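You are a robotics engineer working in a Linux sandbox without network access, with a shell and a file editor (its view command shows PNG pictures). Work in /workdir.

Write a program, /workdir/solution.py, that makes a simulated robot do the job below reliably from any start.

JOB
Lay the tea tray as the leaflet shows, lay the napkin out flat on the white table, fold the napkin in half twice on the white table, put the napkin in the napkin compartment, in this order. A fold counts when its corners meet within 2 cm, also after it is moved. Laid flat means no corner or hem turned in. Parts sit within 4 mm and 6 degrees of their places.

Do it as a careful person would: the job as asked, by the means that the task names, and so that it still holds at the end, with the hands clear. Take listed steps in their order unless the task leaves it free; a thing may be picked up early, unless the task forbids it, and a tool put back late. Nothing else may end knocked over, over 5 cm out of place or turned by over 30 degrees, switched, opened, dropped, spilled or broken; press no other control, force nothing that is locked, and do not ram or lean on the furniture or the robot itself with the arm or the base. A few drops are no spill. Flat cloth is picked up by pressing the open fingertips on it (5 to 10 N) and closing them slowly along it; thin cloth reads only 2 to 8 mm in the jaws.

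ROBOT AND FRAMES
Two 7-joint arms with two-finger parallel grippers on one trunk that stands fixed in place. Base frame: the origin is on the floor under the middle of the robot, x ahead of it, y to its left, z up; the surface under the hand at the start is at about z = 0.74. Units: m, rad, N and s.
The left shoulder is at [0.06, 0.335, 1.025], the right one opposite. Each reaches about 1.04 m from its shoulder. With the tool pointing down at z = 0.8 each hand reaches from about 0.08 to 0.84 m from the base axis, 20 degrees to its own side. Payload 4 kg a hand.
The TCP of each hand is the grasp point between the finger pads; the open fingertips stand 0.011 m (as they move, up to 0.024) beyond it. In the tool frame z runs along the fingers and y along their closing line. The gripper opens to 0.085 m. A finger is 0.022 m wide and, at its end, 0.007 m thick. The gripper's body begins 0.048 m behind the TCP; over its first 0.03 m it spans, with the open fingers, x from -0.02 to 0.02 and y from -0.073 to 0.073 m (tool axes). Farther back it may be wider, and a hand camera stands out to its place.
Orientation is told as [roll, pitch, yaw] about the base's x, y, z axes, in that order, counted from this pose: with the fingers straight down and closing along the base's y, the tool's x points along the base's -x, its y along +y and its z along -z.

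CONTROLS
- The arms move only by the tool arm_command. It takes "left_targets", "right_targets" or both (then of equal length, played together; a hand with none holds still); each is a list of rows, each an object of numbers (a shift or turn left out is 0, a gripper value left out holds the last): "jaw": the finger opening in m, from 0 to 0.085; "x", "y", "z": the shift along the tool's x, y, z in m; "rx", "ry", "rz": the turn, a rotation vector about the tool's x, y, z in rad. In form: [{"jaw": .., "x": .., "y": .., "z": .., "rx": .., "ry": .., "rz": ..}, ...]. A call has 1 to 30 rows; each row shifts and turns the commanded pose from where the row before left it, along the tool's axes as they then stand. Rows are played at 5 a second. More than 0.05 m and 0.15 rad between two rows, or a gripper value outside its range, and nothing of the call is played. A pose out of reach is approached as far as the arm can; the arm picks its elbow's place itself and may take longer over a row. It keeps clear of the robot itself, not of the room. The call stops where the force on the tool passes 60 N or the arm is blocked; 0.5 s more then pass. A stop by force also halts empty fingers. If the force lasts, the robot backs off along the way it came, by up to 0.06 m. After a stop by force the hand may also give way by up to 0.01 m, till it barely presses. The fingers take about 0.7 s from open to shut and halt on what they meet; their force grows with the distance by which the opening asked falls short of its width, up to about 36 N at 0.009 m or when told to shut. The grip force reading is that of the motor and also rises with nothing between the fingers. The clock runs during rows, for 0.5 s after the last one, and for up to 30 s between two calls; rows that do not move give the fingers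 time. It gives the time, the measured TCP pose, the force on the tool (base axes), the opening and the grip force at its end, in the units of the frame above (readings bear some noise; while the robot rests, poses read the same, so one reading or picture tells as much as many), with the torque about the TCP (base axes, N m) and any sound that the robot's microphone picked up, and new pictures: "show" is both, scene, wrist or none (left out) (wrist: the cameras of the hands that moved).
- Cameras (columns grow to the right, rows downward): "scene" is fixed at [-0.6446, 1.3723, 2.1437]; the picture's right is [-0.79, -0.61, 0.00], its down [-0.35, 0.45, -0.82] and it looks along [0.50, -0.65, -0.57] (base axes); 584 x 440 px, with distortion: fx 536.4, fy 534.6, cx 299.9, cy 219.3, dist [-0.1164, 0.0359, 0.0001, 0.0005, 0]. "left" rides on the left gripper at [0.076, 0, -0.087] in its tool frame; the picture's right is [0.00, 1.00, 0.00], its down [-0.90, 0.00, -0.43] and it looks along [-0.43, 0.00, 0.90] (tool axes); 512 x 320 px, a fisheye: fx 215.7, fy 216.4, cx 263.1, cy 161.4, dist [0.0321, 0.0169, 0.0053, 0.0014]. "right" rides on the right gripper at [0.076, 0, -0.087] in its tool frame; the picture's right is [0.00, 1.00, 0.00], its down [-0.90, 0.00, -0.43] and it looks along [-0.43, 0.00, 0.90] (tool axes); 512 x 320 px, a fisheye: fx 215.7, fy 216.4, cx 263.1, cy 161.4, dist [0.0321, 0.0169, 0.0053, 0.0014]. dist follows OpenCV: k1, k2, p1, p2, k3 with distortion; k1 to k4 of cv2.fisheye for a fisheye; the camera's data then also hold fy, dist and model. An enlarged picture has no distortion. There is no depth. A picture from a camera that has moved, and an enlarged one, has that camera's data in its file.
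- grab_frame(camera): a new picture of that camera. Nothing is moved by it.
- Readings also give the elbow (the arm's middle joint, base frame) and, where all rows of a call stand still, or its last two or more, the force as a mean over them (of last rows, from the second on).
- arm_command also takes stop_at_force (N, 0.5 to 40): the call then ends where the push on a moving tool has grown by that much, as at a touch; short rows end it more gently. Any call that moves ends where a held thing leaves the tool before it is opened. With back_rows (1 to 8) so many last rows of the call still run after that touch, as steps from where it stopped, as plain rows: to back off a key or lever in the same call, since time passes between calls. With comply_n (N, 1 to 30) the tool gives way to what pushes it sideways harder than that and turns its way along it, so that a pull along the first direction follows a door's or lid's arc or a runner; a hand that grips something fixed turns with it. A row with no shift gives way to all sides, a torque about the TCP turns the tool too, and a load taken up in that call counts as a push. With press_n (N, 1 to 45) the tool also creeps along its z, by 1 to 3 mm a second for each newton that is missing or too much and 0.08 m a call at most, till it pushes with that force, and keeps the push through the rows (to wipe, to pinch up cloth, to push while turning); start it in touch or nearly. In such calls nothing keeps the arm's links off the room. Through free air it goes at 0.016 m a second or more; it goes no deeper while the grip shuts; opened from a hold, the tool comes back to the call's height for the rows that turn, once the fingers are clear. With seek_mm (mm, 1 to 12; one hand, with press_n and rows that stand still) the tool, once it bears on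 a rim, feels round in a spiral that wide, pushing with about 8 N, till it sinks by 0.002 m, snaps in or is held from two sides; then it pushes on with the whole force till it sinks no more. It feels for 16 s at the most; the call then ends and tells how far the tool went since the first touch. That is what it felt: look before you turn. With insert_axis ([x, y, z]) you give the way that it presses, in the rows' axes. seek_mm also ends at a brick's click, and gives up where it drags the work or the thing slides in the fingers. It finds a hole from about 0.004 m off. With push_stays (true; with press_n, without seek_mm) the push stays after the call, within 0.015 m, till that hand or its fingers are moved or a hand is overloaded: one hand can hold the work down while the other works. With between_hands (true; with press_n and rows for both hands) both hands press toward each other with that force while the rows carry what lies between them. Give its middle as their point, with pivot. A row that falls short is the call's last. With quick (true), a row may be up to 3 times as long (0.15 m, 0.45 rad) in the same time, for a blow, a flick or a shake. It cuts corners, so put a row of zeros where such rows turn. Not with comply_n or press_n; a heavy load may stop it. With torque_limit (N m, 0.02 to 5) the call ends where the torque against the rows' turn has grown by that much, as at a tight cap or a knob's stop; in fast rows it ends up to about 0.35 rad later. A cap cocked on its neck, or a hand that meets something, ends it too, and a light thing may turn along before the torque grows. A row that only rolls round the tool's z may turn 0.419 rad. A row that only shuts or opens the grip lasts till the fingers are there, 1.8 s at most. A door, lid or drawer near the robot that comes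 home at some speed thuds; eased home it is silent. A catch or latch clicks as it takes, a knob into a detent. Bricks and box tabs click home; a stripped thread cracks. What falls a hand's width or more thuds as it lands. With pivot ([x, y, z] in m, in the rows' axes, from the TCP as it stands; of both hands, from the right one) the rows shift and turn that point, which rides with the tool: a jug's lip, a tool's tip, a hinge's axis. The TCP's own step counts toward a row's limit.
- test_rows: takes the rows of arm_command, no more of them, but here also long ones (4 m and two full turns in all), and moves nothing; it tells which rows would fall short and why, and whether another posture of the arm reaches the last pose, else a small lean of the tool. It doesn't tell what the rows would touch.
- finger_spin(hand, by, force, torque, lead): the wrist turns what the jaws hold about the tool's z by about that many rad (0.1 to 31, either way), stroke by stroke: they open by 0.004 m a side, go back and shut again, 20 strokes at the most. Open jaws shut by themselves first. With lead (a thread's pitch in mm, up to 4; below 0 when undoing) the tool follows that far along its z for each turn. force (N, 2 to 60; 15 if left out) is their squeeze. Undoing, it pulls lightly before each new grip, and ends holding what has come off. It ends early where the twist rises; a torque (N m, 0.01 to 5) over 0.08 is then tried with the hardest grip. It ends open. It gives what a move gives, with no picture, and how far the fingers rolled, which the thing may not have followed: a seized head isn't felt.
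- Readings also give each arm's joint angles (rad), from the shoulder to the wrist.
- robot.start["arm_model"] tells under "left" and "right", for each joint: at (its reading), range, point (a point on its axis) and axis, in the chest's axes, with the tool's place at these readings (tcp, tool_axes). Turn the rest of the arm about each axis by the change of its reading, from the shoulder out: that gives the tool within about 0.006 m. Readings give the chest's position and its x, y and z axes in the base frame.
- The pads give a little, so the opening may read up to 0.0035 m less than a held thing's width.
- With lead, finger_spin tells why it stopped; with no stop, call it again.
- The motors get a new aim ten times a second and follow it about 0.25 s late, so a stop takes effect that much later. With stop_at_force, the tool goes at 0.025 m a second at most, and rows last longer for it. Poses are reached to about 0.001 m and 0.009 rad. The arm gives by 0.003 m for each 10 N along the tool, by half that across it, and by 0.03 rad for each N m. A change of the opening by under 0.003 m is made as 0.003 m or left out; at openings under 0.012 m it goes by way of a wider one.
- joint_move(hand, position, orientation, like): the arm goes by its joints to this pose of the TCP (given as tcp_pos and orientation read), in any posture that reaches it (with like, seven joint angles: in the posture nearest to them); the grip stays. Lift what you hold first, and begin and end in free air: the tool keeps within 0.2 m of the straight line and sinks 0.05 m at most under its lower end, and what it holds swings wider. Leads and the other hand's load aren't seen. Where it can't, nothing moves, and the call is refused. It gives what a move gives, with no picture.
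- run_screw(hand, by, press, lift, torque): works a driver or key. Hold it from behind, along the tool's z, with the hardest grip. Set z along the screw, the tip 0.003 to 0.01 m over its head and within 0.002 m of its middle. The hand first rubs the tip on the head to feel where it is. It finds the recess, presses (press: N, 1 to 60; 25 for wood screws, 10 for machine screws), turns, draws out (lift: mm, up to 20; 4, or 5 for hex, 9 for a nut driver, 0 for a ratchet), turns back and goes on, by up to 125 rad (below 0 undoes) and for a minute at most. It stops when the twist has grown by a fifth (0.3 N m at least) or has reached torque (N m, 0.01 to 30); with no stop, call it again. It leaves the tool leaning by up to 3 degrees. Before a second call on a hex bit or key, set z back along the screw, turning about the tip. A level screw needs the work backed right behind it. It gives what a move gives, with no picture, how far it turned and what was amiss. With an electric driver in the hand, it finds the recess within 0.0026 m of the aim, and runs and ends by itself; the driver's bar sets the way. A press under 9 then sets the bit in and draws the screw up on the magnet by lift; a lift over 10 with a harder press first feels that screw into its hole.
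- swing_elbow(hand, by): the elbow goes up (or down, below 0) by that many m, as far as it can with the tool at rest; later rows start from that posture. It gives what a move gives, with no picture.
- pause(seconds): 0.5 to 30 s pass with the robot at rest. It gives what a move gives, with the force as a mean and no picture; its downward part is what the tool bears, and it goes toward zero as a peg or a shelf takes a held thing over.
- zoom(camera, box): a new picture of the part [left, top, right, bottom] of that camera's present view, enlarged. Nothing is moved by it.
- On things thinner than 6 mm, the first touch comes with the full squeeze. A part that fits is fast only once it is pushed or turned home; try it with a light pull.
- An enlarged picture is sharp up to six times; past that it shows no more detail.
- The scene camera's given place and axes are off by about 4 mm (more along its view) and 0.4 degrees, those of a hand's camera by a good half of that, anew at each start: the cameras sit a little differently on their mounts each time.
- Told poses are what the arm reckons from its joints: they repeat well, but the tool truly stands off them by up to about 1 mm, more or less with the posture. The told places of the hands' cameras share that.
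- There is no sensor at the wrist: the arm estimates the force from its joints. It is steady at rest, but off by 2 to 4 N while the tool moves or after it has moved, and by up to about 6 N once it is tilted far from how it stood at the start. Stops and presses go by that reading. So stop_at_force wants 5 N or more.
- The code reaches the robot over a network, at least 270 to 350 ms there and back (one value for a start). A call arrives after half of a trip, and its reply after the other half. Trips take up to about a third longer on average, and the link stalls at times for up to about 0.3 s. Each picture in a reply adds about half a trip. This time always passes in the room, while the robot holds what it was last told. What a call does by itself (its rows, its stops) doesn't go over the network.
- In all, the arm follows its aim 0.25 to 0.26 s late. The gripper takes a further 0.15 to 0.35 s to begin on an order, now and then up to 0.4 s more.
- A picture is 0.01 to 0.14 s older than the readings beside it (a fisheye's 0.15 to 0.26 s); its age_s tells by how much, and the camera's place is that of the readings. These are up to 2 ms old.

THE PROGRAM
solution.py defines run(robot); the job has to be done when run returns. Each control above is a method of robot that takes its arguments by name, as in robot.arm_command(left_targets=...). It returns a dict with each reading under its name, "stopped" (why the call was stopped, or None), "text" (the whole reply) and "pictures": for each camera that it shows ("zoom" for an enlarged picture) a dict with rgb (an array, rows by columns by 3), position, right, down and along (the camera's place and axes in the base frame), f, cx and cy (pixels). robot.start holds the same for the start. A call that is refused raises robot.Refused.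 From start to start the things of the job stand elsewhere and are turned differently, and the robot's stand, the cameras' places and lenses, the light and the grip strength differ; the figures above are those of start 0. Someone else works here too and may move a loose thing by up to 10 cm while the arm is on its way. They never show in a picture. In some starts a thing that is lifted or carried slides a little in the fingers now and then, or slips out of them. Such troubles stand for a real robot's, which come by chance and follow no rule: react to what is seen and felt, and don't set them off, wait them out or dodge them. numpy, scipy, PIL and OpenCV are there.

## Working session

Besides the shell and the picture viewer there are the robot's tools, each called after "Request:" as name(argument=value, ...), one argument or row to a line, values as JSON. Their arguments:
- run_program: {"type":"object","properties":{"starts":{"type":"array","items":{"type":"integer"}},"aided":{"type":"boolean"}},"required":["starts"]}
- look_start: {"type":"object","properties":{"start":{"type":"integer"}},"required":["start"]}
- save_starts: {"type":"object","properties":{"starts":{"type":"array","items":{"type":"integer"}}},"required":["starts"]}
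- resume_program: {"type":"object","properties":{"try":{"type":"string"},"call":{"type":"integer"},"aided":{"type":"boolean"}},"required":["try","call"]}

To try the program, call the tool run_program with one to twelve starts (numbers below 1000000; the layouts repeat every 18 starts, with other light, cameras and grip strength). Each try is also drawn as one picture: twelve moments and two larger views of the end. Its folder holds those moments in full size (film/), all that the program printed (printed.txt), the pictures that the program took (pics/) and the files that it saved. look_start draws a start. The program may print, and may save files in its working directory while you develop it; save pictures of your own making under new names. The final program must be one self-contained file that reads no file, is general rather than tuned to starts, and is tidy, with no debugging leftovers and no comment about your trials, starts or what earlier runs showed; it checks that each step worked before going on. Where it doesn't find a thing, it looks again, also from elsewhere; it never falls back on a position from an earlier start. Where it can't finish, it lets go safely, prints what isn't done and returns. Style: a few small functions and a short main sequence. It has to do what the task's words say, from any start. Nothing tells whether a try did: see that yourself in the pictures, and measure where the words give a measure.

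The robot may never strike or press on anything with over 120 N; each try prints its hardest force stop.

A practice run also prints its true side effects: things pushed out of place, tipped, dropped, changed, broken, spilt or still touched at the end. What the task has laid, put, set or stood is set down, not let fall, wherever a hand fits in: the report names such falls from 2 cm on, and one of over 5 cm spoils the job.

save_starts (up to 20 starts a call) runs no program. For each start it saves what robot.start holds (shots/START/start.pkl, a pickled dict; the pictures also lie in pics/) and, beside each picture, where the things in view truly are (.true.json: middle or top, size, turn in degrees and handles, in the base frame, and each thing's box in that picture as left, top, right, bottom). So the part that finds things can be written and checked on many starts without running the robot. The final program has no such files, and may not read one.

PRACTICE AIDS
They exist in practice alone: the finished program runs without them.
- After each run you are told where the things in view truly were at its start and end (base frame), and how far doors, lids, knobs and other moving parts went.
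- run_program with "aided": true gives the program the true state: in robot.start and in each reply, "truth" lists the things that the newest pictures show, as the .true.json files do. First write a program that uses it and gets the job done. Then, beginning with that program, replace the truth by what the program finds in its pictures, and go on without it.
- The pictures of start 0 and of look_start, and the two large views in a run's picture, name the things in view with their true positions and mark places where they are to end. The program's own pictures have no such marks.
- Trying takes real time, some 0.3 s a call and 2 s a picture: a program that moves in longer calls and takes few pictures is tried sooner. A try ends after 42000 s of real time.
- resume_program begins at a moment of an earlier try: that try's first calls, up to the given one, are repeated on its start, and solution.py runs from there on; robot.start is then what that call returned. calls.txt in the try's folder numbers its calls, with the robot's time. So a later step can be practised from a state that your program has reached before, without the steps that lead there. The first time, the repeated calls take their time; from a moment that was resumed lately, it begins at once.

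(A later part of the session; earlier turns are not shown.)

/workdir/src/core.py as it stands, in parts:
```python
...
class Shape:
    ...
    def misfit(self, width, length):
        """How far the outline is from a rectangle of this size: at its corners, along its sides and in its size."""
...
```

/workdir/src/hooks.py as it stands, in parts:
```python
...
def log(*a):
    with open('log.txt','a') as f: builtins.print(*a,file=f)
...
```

```bash
cd /workdir
for s in 0 1 2 3; do d=runs/052_start$s; echo "== $s"; sed -e 's/, /,/g; s/ F \[[-0-9,]*\]//g' $d/log.txt | grep -v 'settle\|stretch' | cut -c1-170; done
```

```text
== 0
{'press': 12,'pin': 1}
VIEW 0 t 13.9 area 0.22 sides [123,111,107,192] misfit [11,14] over -29 50 open 0.21 hems [62,93,103,153] z [1,5,1,1] top 64
DO untangle real 21
VIEW 1 t 20.2 area 0.22 sides [123,112,107,192] misfit [10,14] over -29 50 open 0.21 hems [62,93,103,153] z [1,5,1,1] top 64
  pinched t 39.9 real 132 | l jaw 2.0 p [0.395,0.131,0.793] yaw 153 tilt 0
VIEW 2 t 52.3 area 0.48 sides [194,198,158,238] misfit [36,31] over 53 102 open 0.51 hems [153,66,258,185] z [1,12,15,1] top 30
VIEW 3 t 62.3 area 0.53 sides [203,316,160,304] misfit [140,90] over 52 166 open 0.51 hems [153,66,265,193] z [1,12,12,1] top 29
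  pinched t 75.9 real 299 | l jaw 2.0 p [0.458,0.447,0.793] yaw 269 tilt 0
VIEW 4 t 88.6 area 0.48 sides [279,156,251,141] misfit [45,28] over 16 131 open 0.50 hems [245,125,250,139] z [1,1,27,0] top 36
VIEW 5 t 91.0 area 0.48 sides [280,156,249,142] misfit [44,29] over 16 130 open 0.50 hems [245,125,250,139] z [1,1,27,0] top 36
  pinched t 103.0 real 513 | r jaw 1.6 p [0.491,0.138,0.789] yaw -79 tilt 0
VIEW 6 t 115.5 area 0.47 sides [41,365,241,251] misfit [33,28] over 92 141 open 0.47 hems [229,251,263,237] z [16,18,1,1] top 22
  pinched t 124.1 real 674 | l jaw 1.6 p [0.474,0.226,0.794] yaw 188 tilt 0
  STOPPED stopped in row 3 (left hand): the force on the tool changed by as much as was asked; the commanded pose now li
VIEW 7 t 146.2 area 0.95 sides [275,266,257,268] misfit [25,17]  open 0.93 hems [235,248,261,244] z [10,21,5,19] top 21
DO lay_by real 800 [-0.2,-1.0]
  pinched t 171.6 real 942 | l jaw 2.3 p [0.628,0.279,0.793] yaw 167 tilt 32 | r jaw 1.6 p [0.395,0.328,0.793] yaw -184 tilt 24
VIEW 8 t 201.7 area 0.96 sides [252,276,274,270] misfit [25,19]  open 0.94 hems [235,248,273,241] z [9,7,1,15] top 19
DO lay_by real 1090 [0.1,-1.0]
  pinched t 225.4 real 1220 | l jaw 2.0 p [0.509,0.323,0.793] yaw 186 tilt 0 | r jaw 2.0 p [0.295,0.297,0.79] yaw -174 tilt 0
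  STOPPED stopped in row 4 (left hand): the force on the tool changed by as much as was asked; the commanded pose now li
VIEW 9 t 250.2 area 0.98 sides [266,270,275,272] misfit [26,16]  open 0.96 hems [235,258,272,243] z [1,9,2,16] top 16
DO turn_out real 1363
VIEW 10 t 271.5 area 0.96 sides [271,268,267,261] misfit [4,5]  open 0.95 hems [261,267,273,264] z [1,9,1,12] top 12
DO lay_by real 1443 [0.0,1.0]
  pinched t 287.7 real 1514 | l jaw 2.0 p [0.545,0.068,0.792] yaw 180 tilt 0 | r jaw 2.0 p [0.302,0.071,0.793] yaw -181 tilt 0
VIEW 11 t 317.7 area 0.98 sides [273,271,260,278] misfit [4,6]  open 0.96 hems [270,263,270,273] z [1,9,2,14] top 14
DO lay_by real 1654 [0.1,-1.0]
  pinched t 334.9 real 1740 | l jaw 2.0 p [0.602,0.29,0.792] yaw 187 tilt 0 | r jaw 2.0 p [0.362,0.262,0.792] yaw -174 tilt 0
VIEW 12 t 359.0 area 1.00 sides [273,278,274,270] misfit [5,3]  open 0.99 hems [271,266,272,273] z [2,11,1,2] top 11
FLAT
VIEW 13 t 362.9 area 1.01 sides [273,278,275,270] misfit [5,3]  open 0.99 hems [271,266,272,273] z [2,11,1,2] top 11
VIEW 14 t 366.7 area 1.01 sides [273,278,274,270] misfit [5,3]  open 0.99 hems [271,266,272,273] z [2,11,1,2] top 11
VIEW 15 t 371.1 area 1.01 sides [273,277,274,271] misfit [5,3]  open 0.99 hems [271,266,272,273] z [2,11,1,2] top 11
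VIEW 16 t 378.4 area 1.00 sides [272,278,274,270] misfit [5,4]  open 0.99 hems [271,266,272,273] z [2,11,1,2] top 11
DO fold_once real 1899
  pinched t 391.9 real 1961 | l jaw 2.0 p [0.416,0.308,0.793] yaw 91 tilt 0 | r jaw 2.0 p [0.42,0.066,0.791] yaw -89 tilt 0
VIEW 17 t 405.2 area 0.51 sides [137,279,138,275] misfit [4,4] over 2 142 PAIRS [[-10,-4,1],[-10,-3,4]] top 16
DO fold_twice real 2025
  pinched t 420.8 real 2102 | l jaw 2.9 p [0.465,0.186,0.792] yaw 181 tilt 12 | r jaw 2.9 p [0.358,0.184,0.789] yaw 1 tilt 16
   pinched ABCD [2,1,0,3] x [-14,-4,-14,-20] y [105,110,-100,-101] z [-24,-25,-25,-20] spread 212
   hung ABCD [2,1,0,3] x [-15,3,-13,-14] y [13,3,-13,-27] z [-108,-123,-112,-105] spread 40
   laid ABCD [2,1,0,3] x [-21,1,-17,-23] y [109,126,112,103] z [-1,-6,-6,-6] spread 33
   free ABCD [2,1,0,3] x [-12,10,-8,-14] y [138,155,140,131] z [-82,-88,-88,-88] spread 34
VIEW 18 t 449.2 area 0.26 sides [143,154,135,134] misfit [16,13] over 5 15 SPREAD 34 x [-6,-2,16,-8] y [-3,-1,14,-10] z [7,1,1,1] top 22
DO iron real 2236
VIEW 19 t 459.7 area 0.27 sides [153,134,135,144] misfit [15,11] over 5 15 SPREAD 33 x [-7,-8,16,-2] y [-3,-10,13,-1] z [7,2,1,1] top 21
DO nudge real 2283
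VIEW 20 t 469.1 area 0.27 sides [152,135,136,143] misfit [15,11] over 5 13 SPREAD 31 x [-7,-8,16,-2] y [-3,-8,11,0] z [6,2,1,1] top 21
DO nudge real 2309
VIEW 21 t 478.6 area 0.26 sides [151,134,136,143] misfit [14,11] over 5 12 SPREAD 30 x [-7,-8,16,-1] y [-3,-8,10,0] z [6,2,1,1] top 21
DO nudge real 2336
VIEW 22 t 488.0 area 0.26 sides [151,134,136,143] misfit [14,11] over 5 12 SPREAD 29 x [-7,-8,16,-1] y [-3,-8,10,1] z [6,2,1,1] top 21
DO nudge real 2361
VIEW 23 t 497.3 area 0.26 sides [151,135,137,144] misfit [14,11] over 5 12 SPREAD 29 x [-7,-8,16,-1] y [-3,-7,10,1] z [6,2,1,1] top 21
DO stow real 2386
  REACH t 500.6 left  row 9 (row 9: the arm would meet the other arm; short by 0.006 m and 0.017 rad) [0.649,0.41,0.637,2.042,-0.332,0.794,-1.082]
SETBACK the left hand did not get to its place
end t 500.6 real 2391 | l jaw 29.5 p [0.419,0.269,0.878] yaw 253 tilt 0 | r jaw 85.1 p [0.35,0.193,0.924] yaw -180 tilt 10
== 1
{'press': 16,'pin': 1}
VIEW 0 t 14.2 area 0.25 sides [139,96,121,216] misfit [13,15] over -13 50 open 0.23 hems [71,84,134,171] z [1,15,1,14] top 59
DO untangle real 21
VIEW 1 t 22.0 area 0.24 sides [139,96,121,216] misfit [12,16] over -13 50 open 0.23 hems [71,84,134,171] z [1,15,1,14] top 59
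  pinched t 38.3 real 110 | l jaw 2.0 p [0.51,0.062,0.792] yaw 182 tilt 0
VIEW 2 t 51.5 area 0.21 sides [104,135,134,144] misfit [21,15] over 9 -8 open 0.24 hems [39,84,179,155] z [1,1,19,1] top 51
VIEW 3 t 61.5 area 0.26 sides [153,123,122,191] misfit [26,19] over 46 46 open 0.26 hems [39,84,181,159] z [1,1,1,1] top 50
  pinched t 78.8 real 365 | l jaw 2.4 p [0.526,0.391,0.793] yaw 264 tilt 0
VIEW 4 t 92.8 area 0.31 sides [281,177,170,65] misfit [19,12] over 14 56 open 0.34 hems [95,144,229,254] z [8,1,2,7] top 39
VIEW 5 t 95.2 area 0.31 sides [281,177,170,65] misfit [19,12] over 15 56 open 0.34 hems [95,144,229,254] z [8,1,2,7] top 39
  pinched t 105.1 real 573 | r jaw 8.0 p [0.474,0.115,0.791] yaw -114 tilt 1
VIEW 6 t 119.6 area 0.42 sides [125,502,233,257] misfit [137,22] over 110 110 open 0.43 hems [206,213,229,191] z [12,1,1,1] top 32
  pinched t 128.0 real 749 | l jaw 0.0 p [0.558,0.166,0.791] yaw 183 tilt 0
VIEW 7 t 133.3 area 0.43 sides [74,434,222,249] misfit [70,17] over 113 113 open 0.44 hems [194,200,247,200] z [16,1,1,2] top 29
  pinched t 141.6 real 854 | l jaw 2.0 p [0.542,0.15,0.792] yaw 171 tilt 0
  STOPPED stopped in row 3 (left hand): the force on the tool changed by as much as was asked; the commanded pose now li
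VIEW 8 t 162.9 area 0.71 sides [234,254,171,268] misfit [8,27]  open 0.71 hems [241,177,264,198] z [4,1,5,1] top 22
DO lay_by real 985 [-0.2,-1.0]
  pinched t 179.8 real 1080 | l jaw 3.2 p [0.732,0.185,0.792] yaw 169 tilt 0 | r jaw 2.0 p [0.505,0.229,0.789] yaw -192 tilt 4
VIEW 9 t 211.8 area 0.75 sides [181,279,229,271] misfit [5,14]  open 0.74 hems [270,136,274,197] z [1,1,1,1] top 22
DO lay_by real 1257 [-1.0,-0.1]
  pinched t 228.0 real 1344 | l jaw 1.6 p [0.599,0.276,0.792] yaw 97 tilt 0 | r jaw 2.4 p [0.63,0.042,0.79] yaw -83 tilt 0
VIEW 10 t 252.1 area 0.92 sides [277,278,273,222] misfit [6,8]  open 0.90 hems [271,231,272,274] z [3,5,4,1] top 17
DO lay_by real 1489 [-0.0,1.0]
  pinched t 262.9 real 1537 | l jaw 2.0 p [0.687,0.029,0.788] yaw 180 tilt 0 | r jaw 2.0 p [0.442,0.024,0.791] yaw -180 tilt 0
VIEW 11 t 289.3 area 0.99 sides [265,279,270,275] misfit [4,4]  open 0.99 hems [268,266,275,272] z [8,4,2,1] top 9
FLAT
VIEW 12 t 293.1 area 0.99 sides [265,280,270,275] misfit [4,5]  open 0.99 hems [268,266,275,272] z [8,4,2,1] top 9
VIEW 13 t 297.4 area 0.99 sides [266,279,269,275] misfit [4,4]  open 0.99 hems [268,266,275,272] z [8,4,2,1] top 9
VIEW 14 t 301.0 area 0.99 sides [266,279,269,276] misfit [4,4]  open 0.99 hems [268,266,275,272] z [8,4,2,1] top 9
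VIEW 15 t 309.1 area 0.99 sides [264,278,269,275] misfit [4,4]  open 0.99 hems [268,266,275,272] z [8,4,2,1] top 9
DO fold_once real 1725
  pinched t 327.2 real 1810 | l jaw 2.0 p [0.571,0.253,0.792] yaw 89 tilt 0 | r jaw 2.0 p [0.568,0.02,0.79] yaw -91 tilt 0
VIEW 16 t 341.0 area 0.51 sides [138,277,138,272] misfit [9,7] over 3 141 PAIRS [[-9,9,6],[-9,2,9]] top 20
DO fold_twice real 1879
  pinched t 355.6 real 1956 | l jaw 8.4 p [0.572,0.127,0.786] yaw 179 tilt 12 | r jaw 9.6 p [0.465,0.13,0.783] yaw -1 tilt 16
   pinched ABCD [0,3,2,1] x [-20,-14,-6,-12] y [113,119,-117,-105] z [-9,-18,-19,-14] spread 236
   hung ABCD [0,3,2,1] x [-14,27,41,-8] y [20,26,-55,-18] z [-118,-130,-132,-107] spread 94
   laid ABCD [0,3,2,1] x [-17,81,46,-1] y [111,164,88,96] z [-4,-7,-10,-9] spread 111
   free ABCD [0,3,2,1] x [-8,90,56,8] y [137,188,110,119] z [-84,-89,-92,-91] spread 111
VIEW 17 t 391.8 area 0.33 sides [173,159,162,155] misfit [33,31] over 29 47 open 0.31 hems [111,25,49,85] z [8,1,0,3] top 27
DO iron real 2112
VIEW 18 t 402.2 area 0.32 sides [153,151,166,168] misfit [31,21] over 33 39 open 0.31 hems [93,30,50,75] z [8,1,1,3] top 27
PRINT the corners of the folded napkin do not meet
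DO stow real 2160
  REACH t 405.6 left  row 10 (row 10: the arm would meet the other arm; short by 0.039 m and 0.14 rad) [0.34,0.564,0.22,1.684,-0.152,0.911,-1.347]
SETBACK the left hand did not get to its place
end t 405.6 real 2166 | l jaw 30.4 p [0.521,0.237,0.876] yaw 254 tilt 0 | r jaw 85.3 p [0.457,0.16,0.924] yaw -180 tilt 9
== 2
{'press': 16,'pin': 1}
VIEW 0 t 16.8 area 0.23 sides [134,152,75,206] misfit [18,13] over 61 61 open 0.23 hems [94,83,116,156] z [1,4,23,1] top 58
DO untangle real 25
VIEW 1 t 24.7 area 0.23 sides [134,155,75,203] misfit [17,13] over 60 60 open 0.23 hems [94,83,116,156] z [1,4,23,1] top 58
  pinched t 39.6 real 139 | l jaw 3.2 p [0.538,0.068,0.793] yaw 196 tilt 0
VIEW 2 t 52.2 area 0.11 sides [67,136,46,169] misfit [16,16] over 3 -72 open 0.18 hems [34,71,145,144] z [2,13,4,1] top 53
VIEW 3 t 61.6 area 0.21 sides [146,73,153,150] misfit [18,16] over 12 -3 open 0.20 hems [34,72,143,149] z [2,13,1,1] top 53
  pinched t 73.1 real 380 | l jaw 2.0 p [0.481,0.403,0.794] yaw 231 tilt 0
VIEW 4 t 85.0 area 0.13 sides [68,128,108,103] misfit [35,20] over -12 -27 open 0.18 hems [33,77,183,146] z [10,2,19,0] top 63
VIEW 5 t 94.3 area 0.21 sides [175,108,98,144] misfit [15,11] over 4 33 open 0.20 hems [37,81,187,150] z [8,1,1,1] top 61
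  pinched t 110.9 real 611 | l jaw 2.8 p [0.48,0.408,0.792] yaw 119 tilt 0
VIEW 6 t 124.4 area 0.35 sides [157,187,132,226] misfit [28,24] over 19 85 open 0.38 hems [128,72,262,212] z [6,13,23,13] top 36
  pinched t 137.1 real 832 | r jaw 2.4 p [0.483,0.121,0.791] yaw -70 tilt 0
VIEW 7 t 151.4 area 0.49 sides [150,208,256,266] misfit [15,14] over 128 128 open 0.48 hems [243,248,238,225] z [19,16,24,1] top 29
  pinched t 160.2 real 1016 | l jaw 0.0 p [0.541,0.165,0.792] yaw 180 tilt 0
VIEW 8 t 165.8 area 0.48 sides [174,206,245,265] misfit [21,9] over 91 123 open 0.48 hems [233,243,254,242] z [19,10,18,1] top 29
  pinched t 174.3 real 1130 | l jaw 2.0 p [0.524,0.159,0.793] yaw 162 tilt 0
  STOPPED stopped in row 3 (left hand): the force on the tool changed by as much as was asked; the commanded pose now li
VIEW 9 t 196.1 area 0.46 sides [209,146,222,237] misfit [8,19] over 95 62 open 0.46 hems [227,251,214,203] z [11,6,14,5] top 34
DO lay_by real 1264 [-0.2,-1.0]
  REACH t 201.8 right row 12 (row 12: the arm would meet the other arm; short by 0.036 m and 0.035 rad) [1.117,1.009,-0.058,0.784,0.511,1.285,-1.477]
PRINT Spreading the napkin: the left hand did not get to its place
VIEW 10 t 222.6 area 0.46 sides [210,146,224,237] misfit [8,18] over 95 62 open 0.46 hems [227,251,214,203] z [11,6,14,5] top 34
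DO lay_by real 1308 [-0.2,-1.0]
  STOPPED stopped in row 13 (left hand): the arm was blocked (arm near the other arm); the commanded pose is now the mea
PRINT Spreading the napkin: stopped in row 13 (left hand): the arm was blocked (arm near the other arm); the commanded pose is now the measured one
VIEW 11 t 252.2 area 0.46 sides [213,146,225,235] misfit [8,18] over 93 63 open 0.46 hems [227,251,214,203] z [11,6,14,5] top 34
DO lay_by real 1355 [-0.2,-1.0]
  REACH t 258.6 right row 12 (row 12: the arm would meet the other arm; short by 0.035 m and 0.035 rad) [1.122,1.019,-0.047,0.761,0.51,1.3,-1.48]
PRINT Spreading the napkin: the left hand did not get to its place
VIEW 12 t 278.3 area 0.46 sides [209,147,222,237] misfit [8,18] over 95 62 open 0.46 hems [227,251,214,203] z [11,6,14,5] top 34
DO untangle real 1396
VIEW 13 t 285.3 area 0.46 sides [211,146,223,236] misfit [8,18] over 94 62 open 0.46 hems [227,251,214,203] z [11,6,14,5] top 34
  pinched t 301.6 real 1501 | l jaw 2.4 p [0.543,0.274,0.791] yaw 127 tilt 0
VIEW 14 t 313.8 area 0.41 sides [328,207,132,172] misfit [49,47] over 23 55 open 0.45 hems [221,250,221,196] z [13,9,19,1] top 28
VIEW 15 t 316.2 area 0.41 sides [328,210,130,172] misfit [48,47] over 23 54 open 0.45 hems [221,250,221,196] z [13,9,19,1] top 29
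  pinched t 328.1 real 1726 | r jaw 2.0 p [0.392,0.106,0.792] yaw -97 tilt 0
VIEW 16 t 342.7 area 0.43 sides [226,349,207,43] misfit [13,17] over 28 137 open 0.44 hems [259,249,258,234] z [24,12,13,5] top 31
  pinched t 351.2 real 1918 | l jaw 1.3 p [0.52,0.158,0.793] yaw 173 tilt 0
  STOPPED stopped in row 11 (left hand): the held thing left the tool; the commanded pose is now the measured one
PRINT Spreading the napkin: stopped in row 11 (left hand): the held thing left the tool; the commanded pose is now the measured one
VIEW 17 t 373.8 area 0.26 sides [162,147,151,114] misfit [27,20] over 30 6 open 0.26 hems [81,63,86,113] z [2,1,1,3] top 55
DO untangle real 2023
VIEW 18 t 381.6 area 0.26 sides [151,148,111,165] misfit [24,19] over 28 5 open 0.26 hems [81,63,86,113] z [2,1,1,3] top 55
  pinched t 401.9 real 2156 | l jaw 2.4 p [0.621,0.131,0.79] yaw 142 tilt 0
VIEW 19 t 416.1 area 0.36 sides [70,200,177,302] misfit [13,11] over -5 89 open 0.39 hems [204,181,208,176] z [16,1,1,2] top 40
VIEW 20 t 418.4 area 0.36 sides [69,201,176,301] misfit [14,12] over -6 90 open 0.39 hems [204,181,208,176] z [16,1,1,2] top 40
  pinched t 440.4 real 2415 | r jaw 2.0 p [0.527,0.08,0.79] yaw -72 tilt 0
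VIEW 21 t 451.5 area 0.42 sides [381,365,177,93] misfit [76,63] over 8 210 open 0.43 hems [246,229,242,229] z [9,1,20,1] top 26
  pinched t 460.1 real 2569 | l jaw 2.0 p [0.516,0.169,0.792] yaw 197 tilt 0
VIEW 22 t 482.0 area 0.89 sides [277,264,252,240] misfit [9,10]  open 0.87 hems [224,265,256,240] z [5,18,9,1] top 20
DO lay_by real 2666 [0.2,1.0]
  pinched t 500.0 real 2758 | l jaw 3.6 p [0.722,0.028,0.792] yaw 171 tilt 8 | r jaw 2.8 p [0.492,0.068,0.792] yaw -189 tilt 0
VIEW 23 t 532.8 area 0.89 sides [274,262,272,226] misfit [4,14]  open 0.87 hems [275,257,249,225] z [5,10,1,1] top 27
DO lay_by real 2903 [-0.0,1.0]
  pinched t 553.7 real 3036 | l jaw 2.4 p [0.694,0.012,0.788] yaw 182 tilt 4 | r jaw 2.0 p [0.47,0.004,0.791] yaw -178 tilt 0
  STOPPED stopped in row 3 (left hand): the force on the tool changed by as much as was asked; the commanded pose now li
VIEW 24 t 581.2 area 0.99 sides [270,271,272,276] misfit [9,4]  open 0.97 hems [273,257,261,265] z [7,6,3,1] top 10
DO turn_out real 3225
SETBACK the napkin would not lie flat
end t 595.9 real 3295 | l jaw 12.0 p [0.707,0.257,0.841] yaw 134 tilt 4 | r jaw 23.9 p [0.578,0.132,0.837] yaw -270 tilt 4
== 3
{'press': 12,'pin': 0}
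VIEW 0 t 14.2 area 0.22 sides [136,190,100,92] misfit [14,19] over 5 43 open 0.22 hems [41,73,115,178] z [1,15,4,1] top 54
DO untangle real 21
VIEW 1 t 21.9 area 0.22 sides [135,189,101,92] misfit [14,19] over 5 43 open 0.22 hems [41,73,115,178] z [1,15,4,1] top 54
  pinched t 38.5 real 126 | l jaw 2.0 p [0.477,0.257,0.79] yaw 138 tilt 0
VIEW 2 t 51.4 area 0.35 sides [263,100,213,148] misfit [33,37] over 104 118 open 0.38 hems [162,146,191,211] z [2,1,9,1] top 32
VIEW 3 t 61.6 area 0.40 sides [341,145,178,168] misfit [55,44] over 4 183 open 0.40 hems [162,146,200,220] z [2,1,2,1] top 32
  pinched t 78.3 real 362 | l jaw 2.7 p [0.533,0.448,0.791] yaw 124 tilt 0
VIEW 4 t 91.1 area 0.33 sides [217,120,226,114] misfit [27,21] over -16 87 open 0.38 hems [132,87,258,200] z [2,1,37,2] top 39
VIEW 5 t 101.3 area 0.38 sides [311,143,300,59] misfit [37,30] over -11 185 open 0.38 hems [132,87,265,207] z [2,1,24,2] top 33
  pinched t 117.6 real 581 | l jaw 2.0 p [0.524,0.468,0.789] yaw 252 tilt 0
VIEW 6 t 129.9 area 0.34 sides [352,168,139,145] misfit [50,22] over -14 70 open 0.37 hems [185,195,196,216] z [1,1,28,2] top 42
  pinched t 141.2 real 781 | r jaw 2.3 p [0.451,0.143,0.788] yaw -90 tilt 0
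VIEW 7 t 155.6 area 0.53 sides [534,173,251,286] misfit [180,71] over 110 95 open 0.52 hems [203,252,266,238] z [35,5,11,1] top 35
  pinched t 164.4 real 993 | l jaw 1.2 p [0.586,0.224,0.791] yaw 182 tilt 0
PRINT Spreading the napkin: the left hand has no proper hold of the napkin
VIEW 8 t 185.3 area 0.16 sides [106,149,192,64] misfit [33,21] over -19 -23 open 0.16 hems [144,80,62,24] z [11,6,3,24] top 60
DO untangle real 1115
VIEW 9 t 192.8 area 0.16 sides [96,148,194,78] misfit [36,19] over -20 -23 open 0.16 hems [144,80,62,24] z [11,6,3,24] top 60
  pinched t 209.3 real 1244 | l jaw 3.5 p [0.608,0.189,0.79] yaw 148 tilt 0
VIEW 10 t 222.5 area 0.35 sides [122,124,186,281] misfit [29,17] over 3 52 open 0.38 hems [209,196,237,216] z [26,1,6,2] top 52
VIEW 11 t 224.3 area 0.35 sides [122,123,186,282] misfit [29,17] over 3 51 open 0.38 hems [209,196,237,216] z [26,1,6,2] top 52
  pinched t 237.1 real 1448 | r jaw 2.0 p [0.63,0.171,0.792] yaw -73 tilt 28
VIEW 12 t 252.7 area 0.42 sides [354,371,206,96] misfit [65,55] over 25 209 open 0.43 hems [199,234,252,232] z [22,1,30,9] top 30
  pinched t 262.0 real 1652 | l jaw 1.6 p [0.566,0.234,0.793] yaw 196 tilt 0
  STOPPED stopped in row 3 (left hand): the force on the tool changed by as much as was asked; the commanded pose now li
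VIEW 13 t 289.4 area 0.86 sides [276,248,224,262] misfit [12,26]  open 0.86 hems [271,258,258,240] z [1,5,9,1] top 21
DO lay_by real 1791 [-0.1,-1.0]
  STOPPED stopped in row 12 (left hand): the arm was blocked (arm near the other arm); the commanded pose is now the mea
PRINT Spreading the napkin: stopped in row 12 (left hand): the arm was blocked (arm near the other arm); the commanded pose is now the measured one
VIEW 14 t 317.9 area 0.86 sides [276,248,225,262] misfit [12,26]  open 0.86 hems [271,258,258,240] z [1,5,9,1] top 21
DO lay_by real 1835 [-0.1,-1.0]
  STOPPED stopped in row 12 (left hand): the arm was blocked (arm near the other arm); the commanded pose is now the mea
PRINT Spreading the napkin: stopped in row 12 (left hand): the arm was blocked (arm near the other arm); the commanded pose is now the measured one
VIEW 15 t 344.7 area 0.85 sides [276,248,224,262] misfit [12,27]  open 0.86 hems [271,258,258,240] z [1,5,9,1] top 21
DO lay_by real 1877 [-0.1,-1.0]
  STOPPED stopped in row 12 (left hand): the arm was blocked (arm near the other arm); the commanded pose is now the mea
PRINT Spreading the napkin: stopped in row 12 (left hand): the arm was blocked (arm near the other arm); the commanded pose is now the measured one
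VIEW 16 t 373.5 area 0.85 sides [276,248,224,262] misfit [13,26]  open 0.86 hems [271,258,258,240] z [1,5,9,1] top 21
DO lay_by real 1922 [-0.1,-1.0]
  STOPPED stopped in row 12 (left hand): the arm was blocked (arm near the other arm); the commanded pose is now the mea
PRINT Spreading the napkin: stopped in row 12 (left hand): the arm was blocked (arm near the other arm); the commanded pose is now the measured one
VIEW 17 t 402.2 area 0.86 sides [276,248,225,262] misfit [12,26]  open 0.86 hems [271,258,258,240] z [1,5,9,1] top 21
DO lay_by real 1964 [-0.1,-1.0]
  STOPPED stopped in row 12 (left hand): the arm was blocked (arm near the other arm); the commanded pose is now the mea
PRINT Spreading the napkin: stopped in row 12 (left hand): the arm was blocked (arm near the other arm); the commanded pose is now the measured one
VIEW 18 t 431.0 area 0.86 sides [276,248,225,262] misfit [13,27]  open 0.86 hems [271,258,258,240] z [1,5,9,1] top 21
DO lay_by real 2008 [-0.1,-1.0]
  STOPPED stopped in row 12 (left hand): the arm was blocked (arm near the other arm); the commanded pose is now the mea
PRINT Spreading the napkin: stopped in row 12 (left hand): the arm was blocked (arm near the other arm); the commanded pose is now the measured one
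VIEW 19 t 458.1 area 0.86 sides [276,248,224,262] misfit [12,27]  open 0.86 hems [271,258,258,240] z [1,5,9,1] top 21
DO lay_by real 2051 [-0.1,-1.0]
  STOPPED stopped in row 12 (left hand): the arm was blocked (arm near the other arm); the commanded pose is now the mea
PRINT Spreading the napkin: stopped in row 12 (left hand): the arm was blocked (arm near the other arm); the commanded pose is now the measured one
SETBACK the napkin would not lie flat
end t 475.0 real 2076 | l jaw 84.6 p [0.42,0.58,1.0] yaw 180 tilt 0 | r jaw 85.0 p [0.419,-0.21,1.0] yaw -180 tilt 0
```

```bash
cd /workdir && cat > lg2.sh <<'E'
#!/bin/bash
# lg2.sh NNN starts... : compact log
n=$1; shift
for s in "$@"; do d=/workdir/runs/${n}_start$s; echo "== $s"; sed -E -e 's/, /,/g; s/ F \[[-0-9,]*\]//g; s/ t [0-9.]+//; s/ real [0-9]+//; s/ p \[([0-9.]+),([-0-9.]+),[0-9.]+\]/ (\1,\2)/g; s/ tilt 0//g; s/ sides \[[0-9,]*\]//; s/ over [-0-9]+ [-0-9]+ open [0-9.]+//; s/  open [0-9.]+//; s/^VIEW /V/; s/; the commanded.*//' $d/log.txt | grep -v 'settle\|stretch\|changed by as much\|PRINT.*stopped in' | awk '{k=$0; sub(/^V[0-9]+ /,"",k); sub(/misfit.*hems/,"",k); if(k!=p) print; p=k}' | cut -c1-${W:-150}; grep -A8 Traceback $d/printed.txt 2>/dev/null; done
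E
chmod +x lg2.sh; ./lg2.sh 052 4 5 6 7
```

```text
== 4
{'press': 16,'pin': 1}
V0 area 0.25 misfit [15,22] hems [76,53,142,151] z [1,14,1,1] top 48
DO untangle
V1 area 0.25 misfit [15,21] hems [76,53,142,151] z [1,14,1,1] top 48
  pinched | l jaw 2.9 (0.428,0.168) yaw 139
V2 area 0.39 misfit [33,21] hems [160,114,248,185] z [2,1,14,1] top 33
  pinched | r jaw 2.0 (0.462,0.105) yaw -99
V4 area 0.47 misfit [22,18] hems [237,263,253,244] z [18,8,18,2] top 22
  STOPPED stopped in row 1 (left hand): the held thing left the tool
  pinched | l jaw 0.0 (0.534,0.17) yaw 185
V5 area 0.47 misfit [108,76] hems [237,259,249,239] z [17,8,16,2] top 21
  pinched | l jaw 2.0 (0.52,0.156) yaw 182
V6 area 0.80 misfit [12,29] hems [244,221,269,263] z [18,1,1,1] top 22
DO lay_by [-0.1,-1.0]
  pinched | l jaw 2.3 (0.714,0.217) yaw 173 tilt 8 | r jaw 2.0 (0.489,0.243) yaw -187 tilt 4
V7 area 0.92 misfit [7,6] hems [264,269,246,274] z [1,1,1,1] top 13
DO lay_by [-1.0,-0.0]
  pinched | l jaw 2.0 (0.613,0.26) yaw 90 | r jaw 2.0 (0.615,0.027) yaw -90
V8 area 0.98 misfit [8,6] hems [273,269,268,274] z [1,1,1,1] top 7
DO turn_out
V9 area 0.97 misfit [5,3] hems [272,271,270,275] z [1,1,1,1] top 7
FLAT
V10 area 0.98 misfit [5,3] hems [272,271,270,275] z [1,1,1,1] top 7
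V12 area 0.97 misfit [5,3] hems [272,271,270,275] z [1,1,1,1] top 7
V13 area 0.99 misfit [4,3] hems [272,271,270,275] z [1,1,1,1] top 7
DO fold_once
  pinched | l jaw 2.0 (0.566,0.247) yaw 89 | r jaw 2.0 (0.563,0.007) yaw -91
V14 area 0.51 misfit [10,8] over 1 146 PAIRS [[4,5,0],[11,7,0]] top 15
DO fold_twice
  STOPPED stopped in row 10 (right hand): the held thing left the tool
  pinched | l jaw 28.9 (0.531,0.132) yaw 182 tilt 11 | r jaw 27.6 (0.425,0.136) yaw 1 tilt 16
SETBACK the left hand has no proper hold of the napkin
end | l jaw 28.9 (0.531,0.132) yaw 182 tilt 11 | r jaw 27.6 (0.425,0.136) yaw 1 tilt 16
== 5
{'press': 12,'pin': 1}
V0 area 0.21 misfit [24,13] hems [40,91,54,118] z [1,13,1,30] top 62
DO untangle
V1 area 0.21 misfit [23,13] hems [40,91,54,118] z [1,13,1,30] top 62
  pinched | l jaw 2.9 (0.429,0.125) yaw 109
V2 area 0.19 misfit [25,16] hems [125,132,109,135] z [1,1,1,15] top 54
V3 area 0.28 misfit [29,20] hems [136,132,109,145] z [1,1,1,20] top 51
  pinched | l jaw 2.9 (0.449,0.461) yaw 264
V4 area 0.26 misfit [34,31] hems [88,116,99,180] z [1,2,1,14] top 59
V5 area 0.33 misfit [46,34] hems [92,116,98,186] z [1,2,1,13] top 48
  pinched | l jaw 10.4 (0.456,0.461) yaw 238
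V6 area 0.31 misfit [34,25] hems [101,153,66,152] z [1,10,1,30] top 37
  pinched | r jaw 1.6 (0.487,0.216) yaw -81
V7 area 0.46 misfit [29,18] hems [134,216,247,216] z [7,9,1,4] top 33
  pinched | l jaw 2.0 (0.491,0.202) yaw 189
PRINT Spreading the napkin: the right hand has no proper hold of the napkin
V8 area 0.18 misfit [20,14] hems [77,106,124,98] z [1,1,1,0] top 74
DO untangle
V9 area 0.18 misfit [19,15] hems [77,106,124,98] z [1,1,1,0] top 74
  pinched | l jaw 3.2 (0.431,0.188) yaw 171
V10 area 0.24 misfit [23,15] hems [112,50,143,136] z [11,1,1,5] top 46
V11 area 0.31 misfit [25,16] hems [111,50,143,136] z [12,1,1,5] top 43
  pinched | l jaw 2.3 (0.402,0.289) yaw 211
V12 area 0.37 misfit [34,24] hems [154,207,150,180] z [3,1,3,1] top 32
V13 area 0.41 misfit [36,20] hems [154,207,146,175] z [3,1,1,1] top 32
  pinched | l jaw 2.3 (0.457,0.453) yaw 282
V14 area 0.31 misfit [23,11] hems [166,182,145,166] z [3,1,12,1] top 39
  pinched | r jaw 2.0 (0.416,0.158) yaw -103
V15 area 0.43 misfit [37,49] hems [241,241,207,222] z [24,10,14,1] top 26
  pinched | l jaw 1.3 (0.446,0.24) yaw 174
V16 area 0.82 misfit [10,17] hems [263,246,176,272] z [9,1,1,1] top 24
DO lay_by [1.0,-0.1]
  pinched | l jaw 2.0 (0.421,0.34) yaw 263 | r jaw 2.0 (0.394,0.101) yaw -96
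V17 area 0.99 misfit [11,7] hems [271,257,255,277] z [7,10,1,1] top 10
DO turn_out
V18 area 0.98 misfit [4,5] hems [272,262,259,278] z [8,16,1,1] top 16
FLAT
V19 area 0.99 misfit [2,5] hems [272,262,259,278] z [8,16,1,1] top 16
V22 area 0.97 misfit [4,5] hems [272,262,259,278] z [8,16,1,1] top 16
DO fold_once
  pinched | l jaw 2.0 (0.42,0.306) yaw 90 | r jaw 2.0 (0.418,0.066) yaw -91
V23 area 0.50 misfit [5,4] over -1 144 PAIRS [[19,-17,0],[-8,3,5]] top 15
DO fold_twice
  pinched | l jaw 2.9 (0.462,0.18) yaw 179 tilt 16 | r jaw 2.3 (0.355,0.185) yaw -1 tilt 16
   pinched ABCD [2,1,0,3] x [-5,21,3,-5] y [106,100,-114,-110] z [-21,-24,-24,-21] spread 220
   hung ABCD [2,1,0,3] x [5,32,18,7] y [9,0,-11,-11] z [-121,-120,-131,-119] spread 28
   laid ABCD [2,1,0,3] x [4,37,25,13] y [118,119,130,117] z [-1,-5,-3,-6] spread 33
   free ABCD [2,1,0,3] x [11,44,32,21] y [146,147,157,144] z [-85,-86,-86,-88] spread 33
V24 area 0.27 misfit [15,13] over 9 15 SPREAD 33 x [-16,5,17,-6] y [-3,9,-2,-5] z [4,3,3,1] top 24
DO iron
V25 area 0.27 misfit [18,13] over 10 14 SPREAD 35 x [6,18,-17,-6] y [9,-3,-3,-4] z [3,3,1,1] top 25
DO nudge
V26 area 0.27 misfit [16,12] over 11 15 SPREAD 35 x [6,17,-18,-6] y [8,-3,-2,-4] z [2,2,1,1] top 25
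DO nudge
V27 area 0.27 misfit [14,12] over 11 14 SPREAD 35 x [17,7,-18,-5] y [-3,4,-1,-1] z [3,1,1,1] top 25
DO nudge
V28 area 0.27 misfit [14,11] over 11 14 SPREAD 35 x [17,7,-18,-5] y [-3,4,-1,-1] z [3,1,1,1] top 25
DO nudge
V29 area 0.27 misfit [15,12] over 11 14 SPREAD 35 x [17,7,-18,-5] y [-3,4,-1,-1] z [3,1,1,1] top 25
PRINT the corners of the folded napkin do not meet
DO stow
  REACH left  row 10 (row 10: the arm would meet the other arm; short by 0.033 m and 0.122 rad) [0.586,0.412,0.538,2.023,-0.295,0.785,-1.176]
SETBACK the left hand did not get to its place
end | l jaw 29.5 (0.425,0.262) yaw 255 | r jaw 84.8 (0.349,0.193) yaw -180 tilt 10
== 6
{'press': 16,'pin': 0}
V0 area 0.20 misfit [30,12] hems [122,96,58,177] z [1,1,24,2] top 51
DO untangle
V1 area 0.20 misfit [27,12] hems [122,96,58,177] z [1,1,24,2] top 51
  pinched | l jaw 2.3 (0.619,0.314) yaw 256
V2 area 0.32 misfit [43,23] hems [120,174,201,98] z [1,11,25,3] top 43
V3 area 0.37 misfit [12,25] hems [120,183,211,99] z [1,1,24,3] top 35
  pinched | l jaw 2.3 (0.474,0.456) yaw 107
V4 area 0.47 misfit [38,29] hems [117,259,188,142] z [1,18,1,3] top 33
V5 area 0.52 misfit [6,7] hems [117,258,187,142] z [1,1,1,3] top 31
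  pinched | l jaw 4.0 (0.475,0.443) yaw 272
V6 area 0.45 misfit [50,40] hems [111,210,192,145] z [1,1,1,3] top 31
  STOPPED stopped in row 1 (right hand): the held thing left the tool
  pinched | r jaw 0.0 (0.392,0.196) yaw -113
V7 area 0.45 misfit [50,39] hems [104,209,192,137] z [1,1,1,2] top 30
  pinched | r jaw 2.0 (0.4,0.206) yaw -99 tilt 1
V8 area 0.44 misfit [17,12] hems [203,245,212,254] z [1,5,1,6] top 22
  pinched | l jaw 1.6 (0.533,0.216) yaw 191
V9 area 0.43 misfit [14,14] hems [200,237,221,249] z [1,16,5,5] top 25
DO lay_by [0.1,-1.0]
  pinched | l jaw 1.3 (0.718,0.294) yaw 187 tilt 8 | r jaw 3.2 (0.526,0.27) yaw -172 tilt 16
  STOPPED stopped in row 10 (left hand): the held thing left the tool
V10 area 0.26 misfit [16,12] hems [169,105,139,211] z [1,13,5,3] top 40
DO untangle
V11 area 0.25 misfit [16,12] hems [169,105,139,211] z [1,13,5,3] top 40
  pinched | l jaw 2.0 (0.573,0.281) yaw 140
V12 area 0.42 misfit [32,26] hems [132,209,162,242] z [1,1,24,10] top 30
V13 area 0.42 misfit [33,27] hems [132,209,161,241] z [1,1,24,10] top 30
  pinched | r jaw 1.6 (0.463,0.146) yaw -101
V14 area 0.47 misfit [23,13] hems [252,258,239,263] z [13,16,3,4] top 24
  pinched | l jaw 1.3 (0.528,0.222) yaw 183
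V15 area 0.94 misfit [6,7] hems [266,251,268,273] z [3,9,7,1] top 15
DO lay_by [-0.0,1.0]
  pinched | l jaw 2.0 (0.717,0.088) yaw 2 | r jaw 2.0 (0.484,0.079) yaw -178
V16 area 0.97 misfit [10,6] hems [262,261,270,255] z [1,10,9,0] top 10
DO turn_out
V17 area 0.99 misfit [10,8] hems [263,263,270,260] z [1,10,9,1] top 10
DO lay_by [-0.0,1.0]
  pinched | l jaw 2.0 (0.681,0.074) yaw 180 | r jaw 2.3 (0.454,0.074) yaw -180
V18 area 0.99 misfit [8,5] hems [262,269,272,258] z [1,10,4,0] top 10
DO turn_out
V19 area 0.98 misfit [8,5] hems [259,271,270,258] z [1,11,4,1] top 11
DO lay_by [0.0,1.0]
  pinched | l jaw 2.0 (0.688,0.083) yaw 180 | r jaw 2.0 (0.445,0.083) yaw -180
V20 area 0.99 misfit [5,4] hems [275,274,270,264] z [1,6,6,1] top 9
FLAT
V21 area 0.99 misfit [5,3] hems [275,274,270,264] z [1,6,6,1] top 9
V24 area 1.00 misfit [5,4] hems [275,274,270,264] z [1,6,6,1] top 9
DO fold_once
  pinched | l jaw 2.0 (0.575,0.307) yaw 90 | r jaw 2.0 (0.576,0.063) yaw -90
V25 area 0.51 misfit [9,6] over 2 142 PAIRS [[-12,-4,0],[13,6,0]] top 19
DO fold_twice
  pinched | l jaw 2.9 (0.53,0.185) yaw 180 tilt 12 | r jaw 2.3 (0.421,0.186) yaw -0 tilt 16
   pinched ABCD [3,2,1,0] x [-18,10,1,-21] y [112,128,-107,-104] z [-22,-22,-22,-22] spread 235
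   hung ABCD [3,2,1,0] x [0,14,2,-13] y [-4,14,-14,-25] z [-119,-135,-112,-107] spread 55
   laid ABCD [3,2,1,0] x [-5,15,3,-7] y [112,138,111,94] z [-6,-6,-1,5] spread 50
   free ABCD [3,2,1,0] x [7,26,14,5] y [134,162,135,119] z [-90,-90,-85,-79] spread 49
V26 area 0.29 misfit [19,13] over 10 20 SPREAD 49 x [-8,1,13,-6] y [-18,-3,25,-4] z [12,6,1,1] top 18
DO iron
V27 area 0.29 misfit [16,12] over 11 21 SPREAD 52 x [3,-19,20,-5] y [-4,-16,19,-1] z [4,3,1,1] top 18
DO nudge
V28 area 0.29 misfit [18,12] over 11 21 SPREAD 52 x [-19,3,20,-4] y [-15,-3,20,-1] z [4,4,1,1] top 18
DO nudge
V29 area 0.29 misfit [18,13] over 11 21 SPREAD 52 x [-19,3,20,-4] y [-15,-3,20,-1] z [4,4,1,1] top 18
DO nudge
V30 area 0.29 misfit [18,13] over 11 22 SPREAD 53 x [-19,3,20,-5] y [-15,-3,20,-3] z [5,4,1,1] top 18
DO nudge
V31 area 0.29 misfit [18,12] over 11 22 SPREAD 52 x [-19,3,20,-4] y [-15,-3,20,-2] z [4,3,1,1] top 18
PRINT the corners of the folded napkin do not meet
DO stow
   held ABCD [3,2,1,0] x [-30,-5,-22,-44] y [130,152,129,117] z [-5,-5,-3,-2] spread 52
  holds | r jaw 0.0 (0.462,0.123) yaw -194 tilt 46
SETBACK the right hand has no proper hold of the napkin
end | l jaw 84.8 (0.421,0.579) yaw 180 | r jaw 0.0 (0.462,0.123) yaw -194 tilt 46
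== 7
{'press': 12,'pin': 0}
V0 area 0.25 misfit [33,36] hems [145,89,57,191] z [1,4,1,38] top 61
DO untangle
V1 area 0.25 misfit [34,36] hems [145,89,57,191] z [1,4,1,38] top 61
  pinched | l jaw 2.0 (0.381,0.274) yaw 100
V2 area 0.49 misfit [38,23] hems [163,143,228,211] z [7,12,11,0] top 33
  pinched | r jaw 2.0 (0.504,0.184) yaw -71
V4 area 0.49 misfit [75,59] hems [255,222,238,253] z [15,1,6,2] top 24
  pinched | l jaw 1.2 (0.482,0.274) yaw 181
  STOPPED stopped in row 11 (left hand): the held thing left the tool
V5 area 0.19 misfit [13,19] hems [57,134,121,102] z [1,9,13,1] top 59
DO untangle
V6 area 0.19 misfit [12,19] hems [57,134,121,102] z [1,9,13,1] top 59
  pinched | l jaw 2.9 (0.578,0.247) yaw 128
V7 area 0.30 misfit [36,20] hems [169,205,105,121] z [6,4,10,1] top 42
V8 area 0.35 misfit [91,58] hems [175,212,105,122] z [1,4,9,0] top 39
  pinched | l jaw 2.0 (0.476,0.502) yaw 268
V9 area 0.28 misfit [23,18] hems [196,207,115,113] z [15,1,5,4] top 48
V10 area 0.32 misfit [86,50] hems [199,212,115,113] z [3,1,5,4] top 36
  pinched | l jaw 2.3 (0.474,0.507) yaw 282
V11 area 0.29 misfit [28,74] hems [250,213,164,115] z [30,3,15,2] top 40
  pinched | r jaw 2.0 (0.516,0.204) yaw -97
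V12 area 0.45 misfit [11,15] hems [262,240,235,244] z [6,3,22,1] top 35
  pinched | l jaw 1.2 (0.46,0.274) yaw 182
V13 area 0.83 misfit [13,17] hems [198,268,260,255] z [7,1,11,10] top 22
DO lay_by [1.0,-0.0]
  pinched | l jaw 1.7 (0.459,0.364) yaw 269 | r jaw 2.0 (0.455,0.129) yaw -91
V14 area 0.89 misfit [8,18] hems [223,255,269,270] z [1,1,1,1] top 17
DO lay_by [-1.0,0.0]
  pinched | l jaw 2.0 (0.574,0.339) yaw 268 tilt 1 | r jaw 2.0 (0.566,0.102) yaw -92
V15 area 0.98 misfit [7,5] hems [273,274,243,273] z [1,1,1,1] top 14
DO lay_by [0.0,-1.0]
  REACH right row 11 (row 11: the arm would meet the other arm; short by 0.012 m and 0.0 rad) [1.283,1.068,-0.026,0.628,0.358,1.356,-1.321]
PRINT Spreading the napkin: the left hand did not get to its place
V16 area 0.98 misfit [6,5] hems [273,274,243,273] z [1,1,1,1] top 14
DO lay_by [0.0,-1.0]
  STOPPED stopped in row 12 (left hand): the arm was blocked (arm near the other arm)
V17 area 0.98 misfit [6,5] hems [273,274,243,273] z [1,1,1,1] top 14
DO lay_by [0.0,-1.0]
  STOPPED stopped in row 12 (left hand): the arm was blocked (arm near the other arm)
V18 area 0.98 misfit [6,5] hems [273,274,243,273] z [1,1,1,1] top 14
DO lay_by [0.0,-1.0]
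  STOPPED stopped in row 12 (left hand): the arm was blocked (arm near the other arm)
V19 area 0.98 misfit [6,5] hems [273,274,243,273] z [1,1,1,1] top 14
DO lay_by [0.0,-1.0]
  STOPPED stopped in row 12 (left hand): the arm was blocked (arm near the other arm)
SETBACK the napkin would not lie flat
end | l jaw 85.3 (0.421,0.579) yaw 180 | r jaw 85.3 (0.421,-0.16) yaw -180
```

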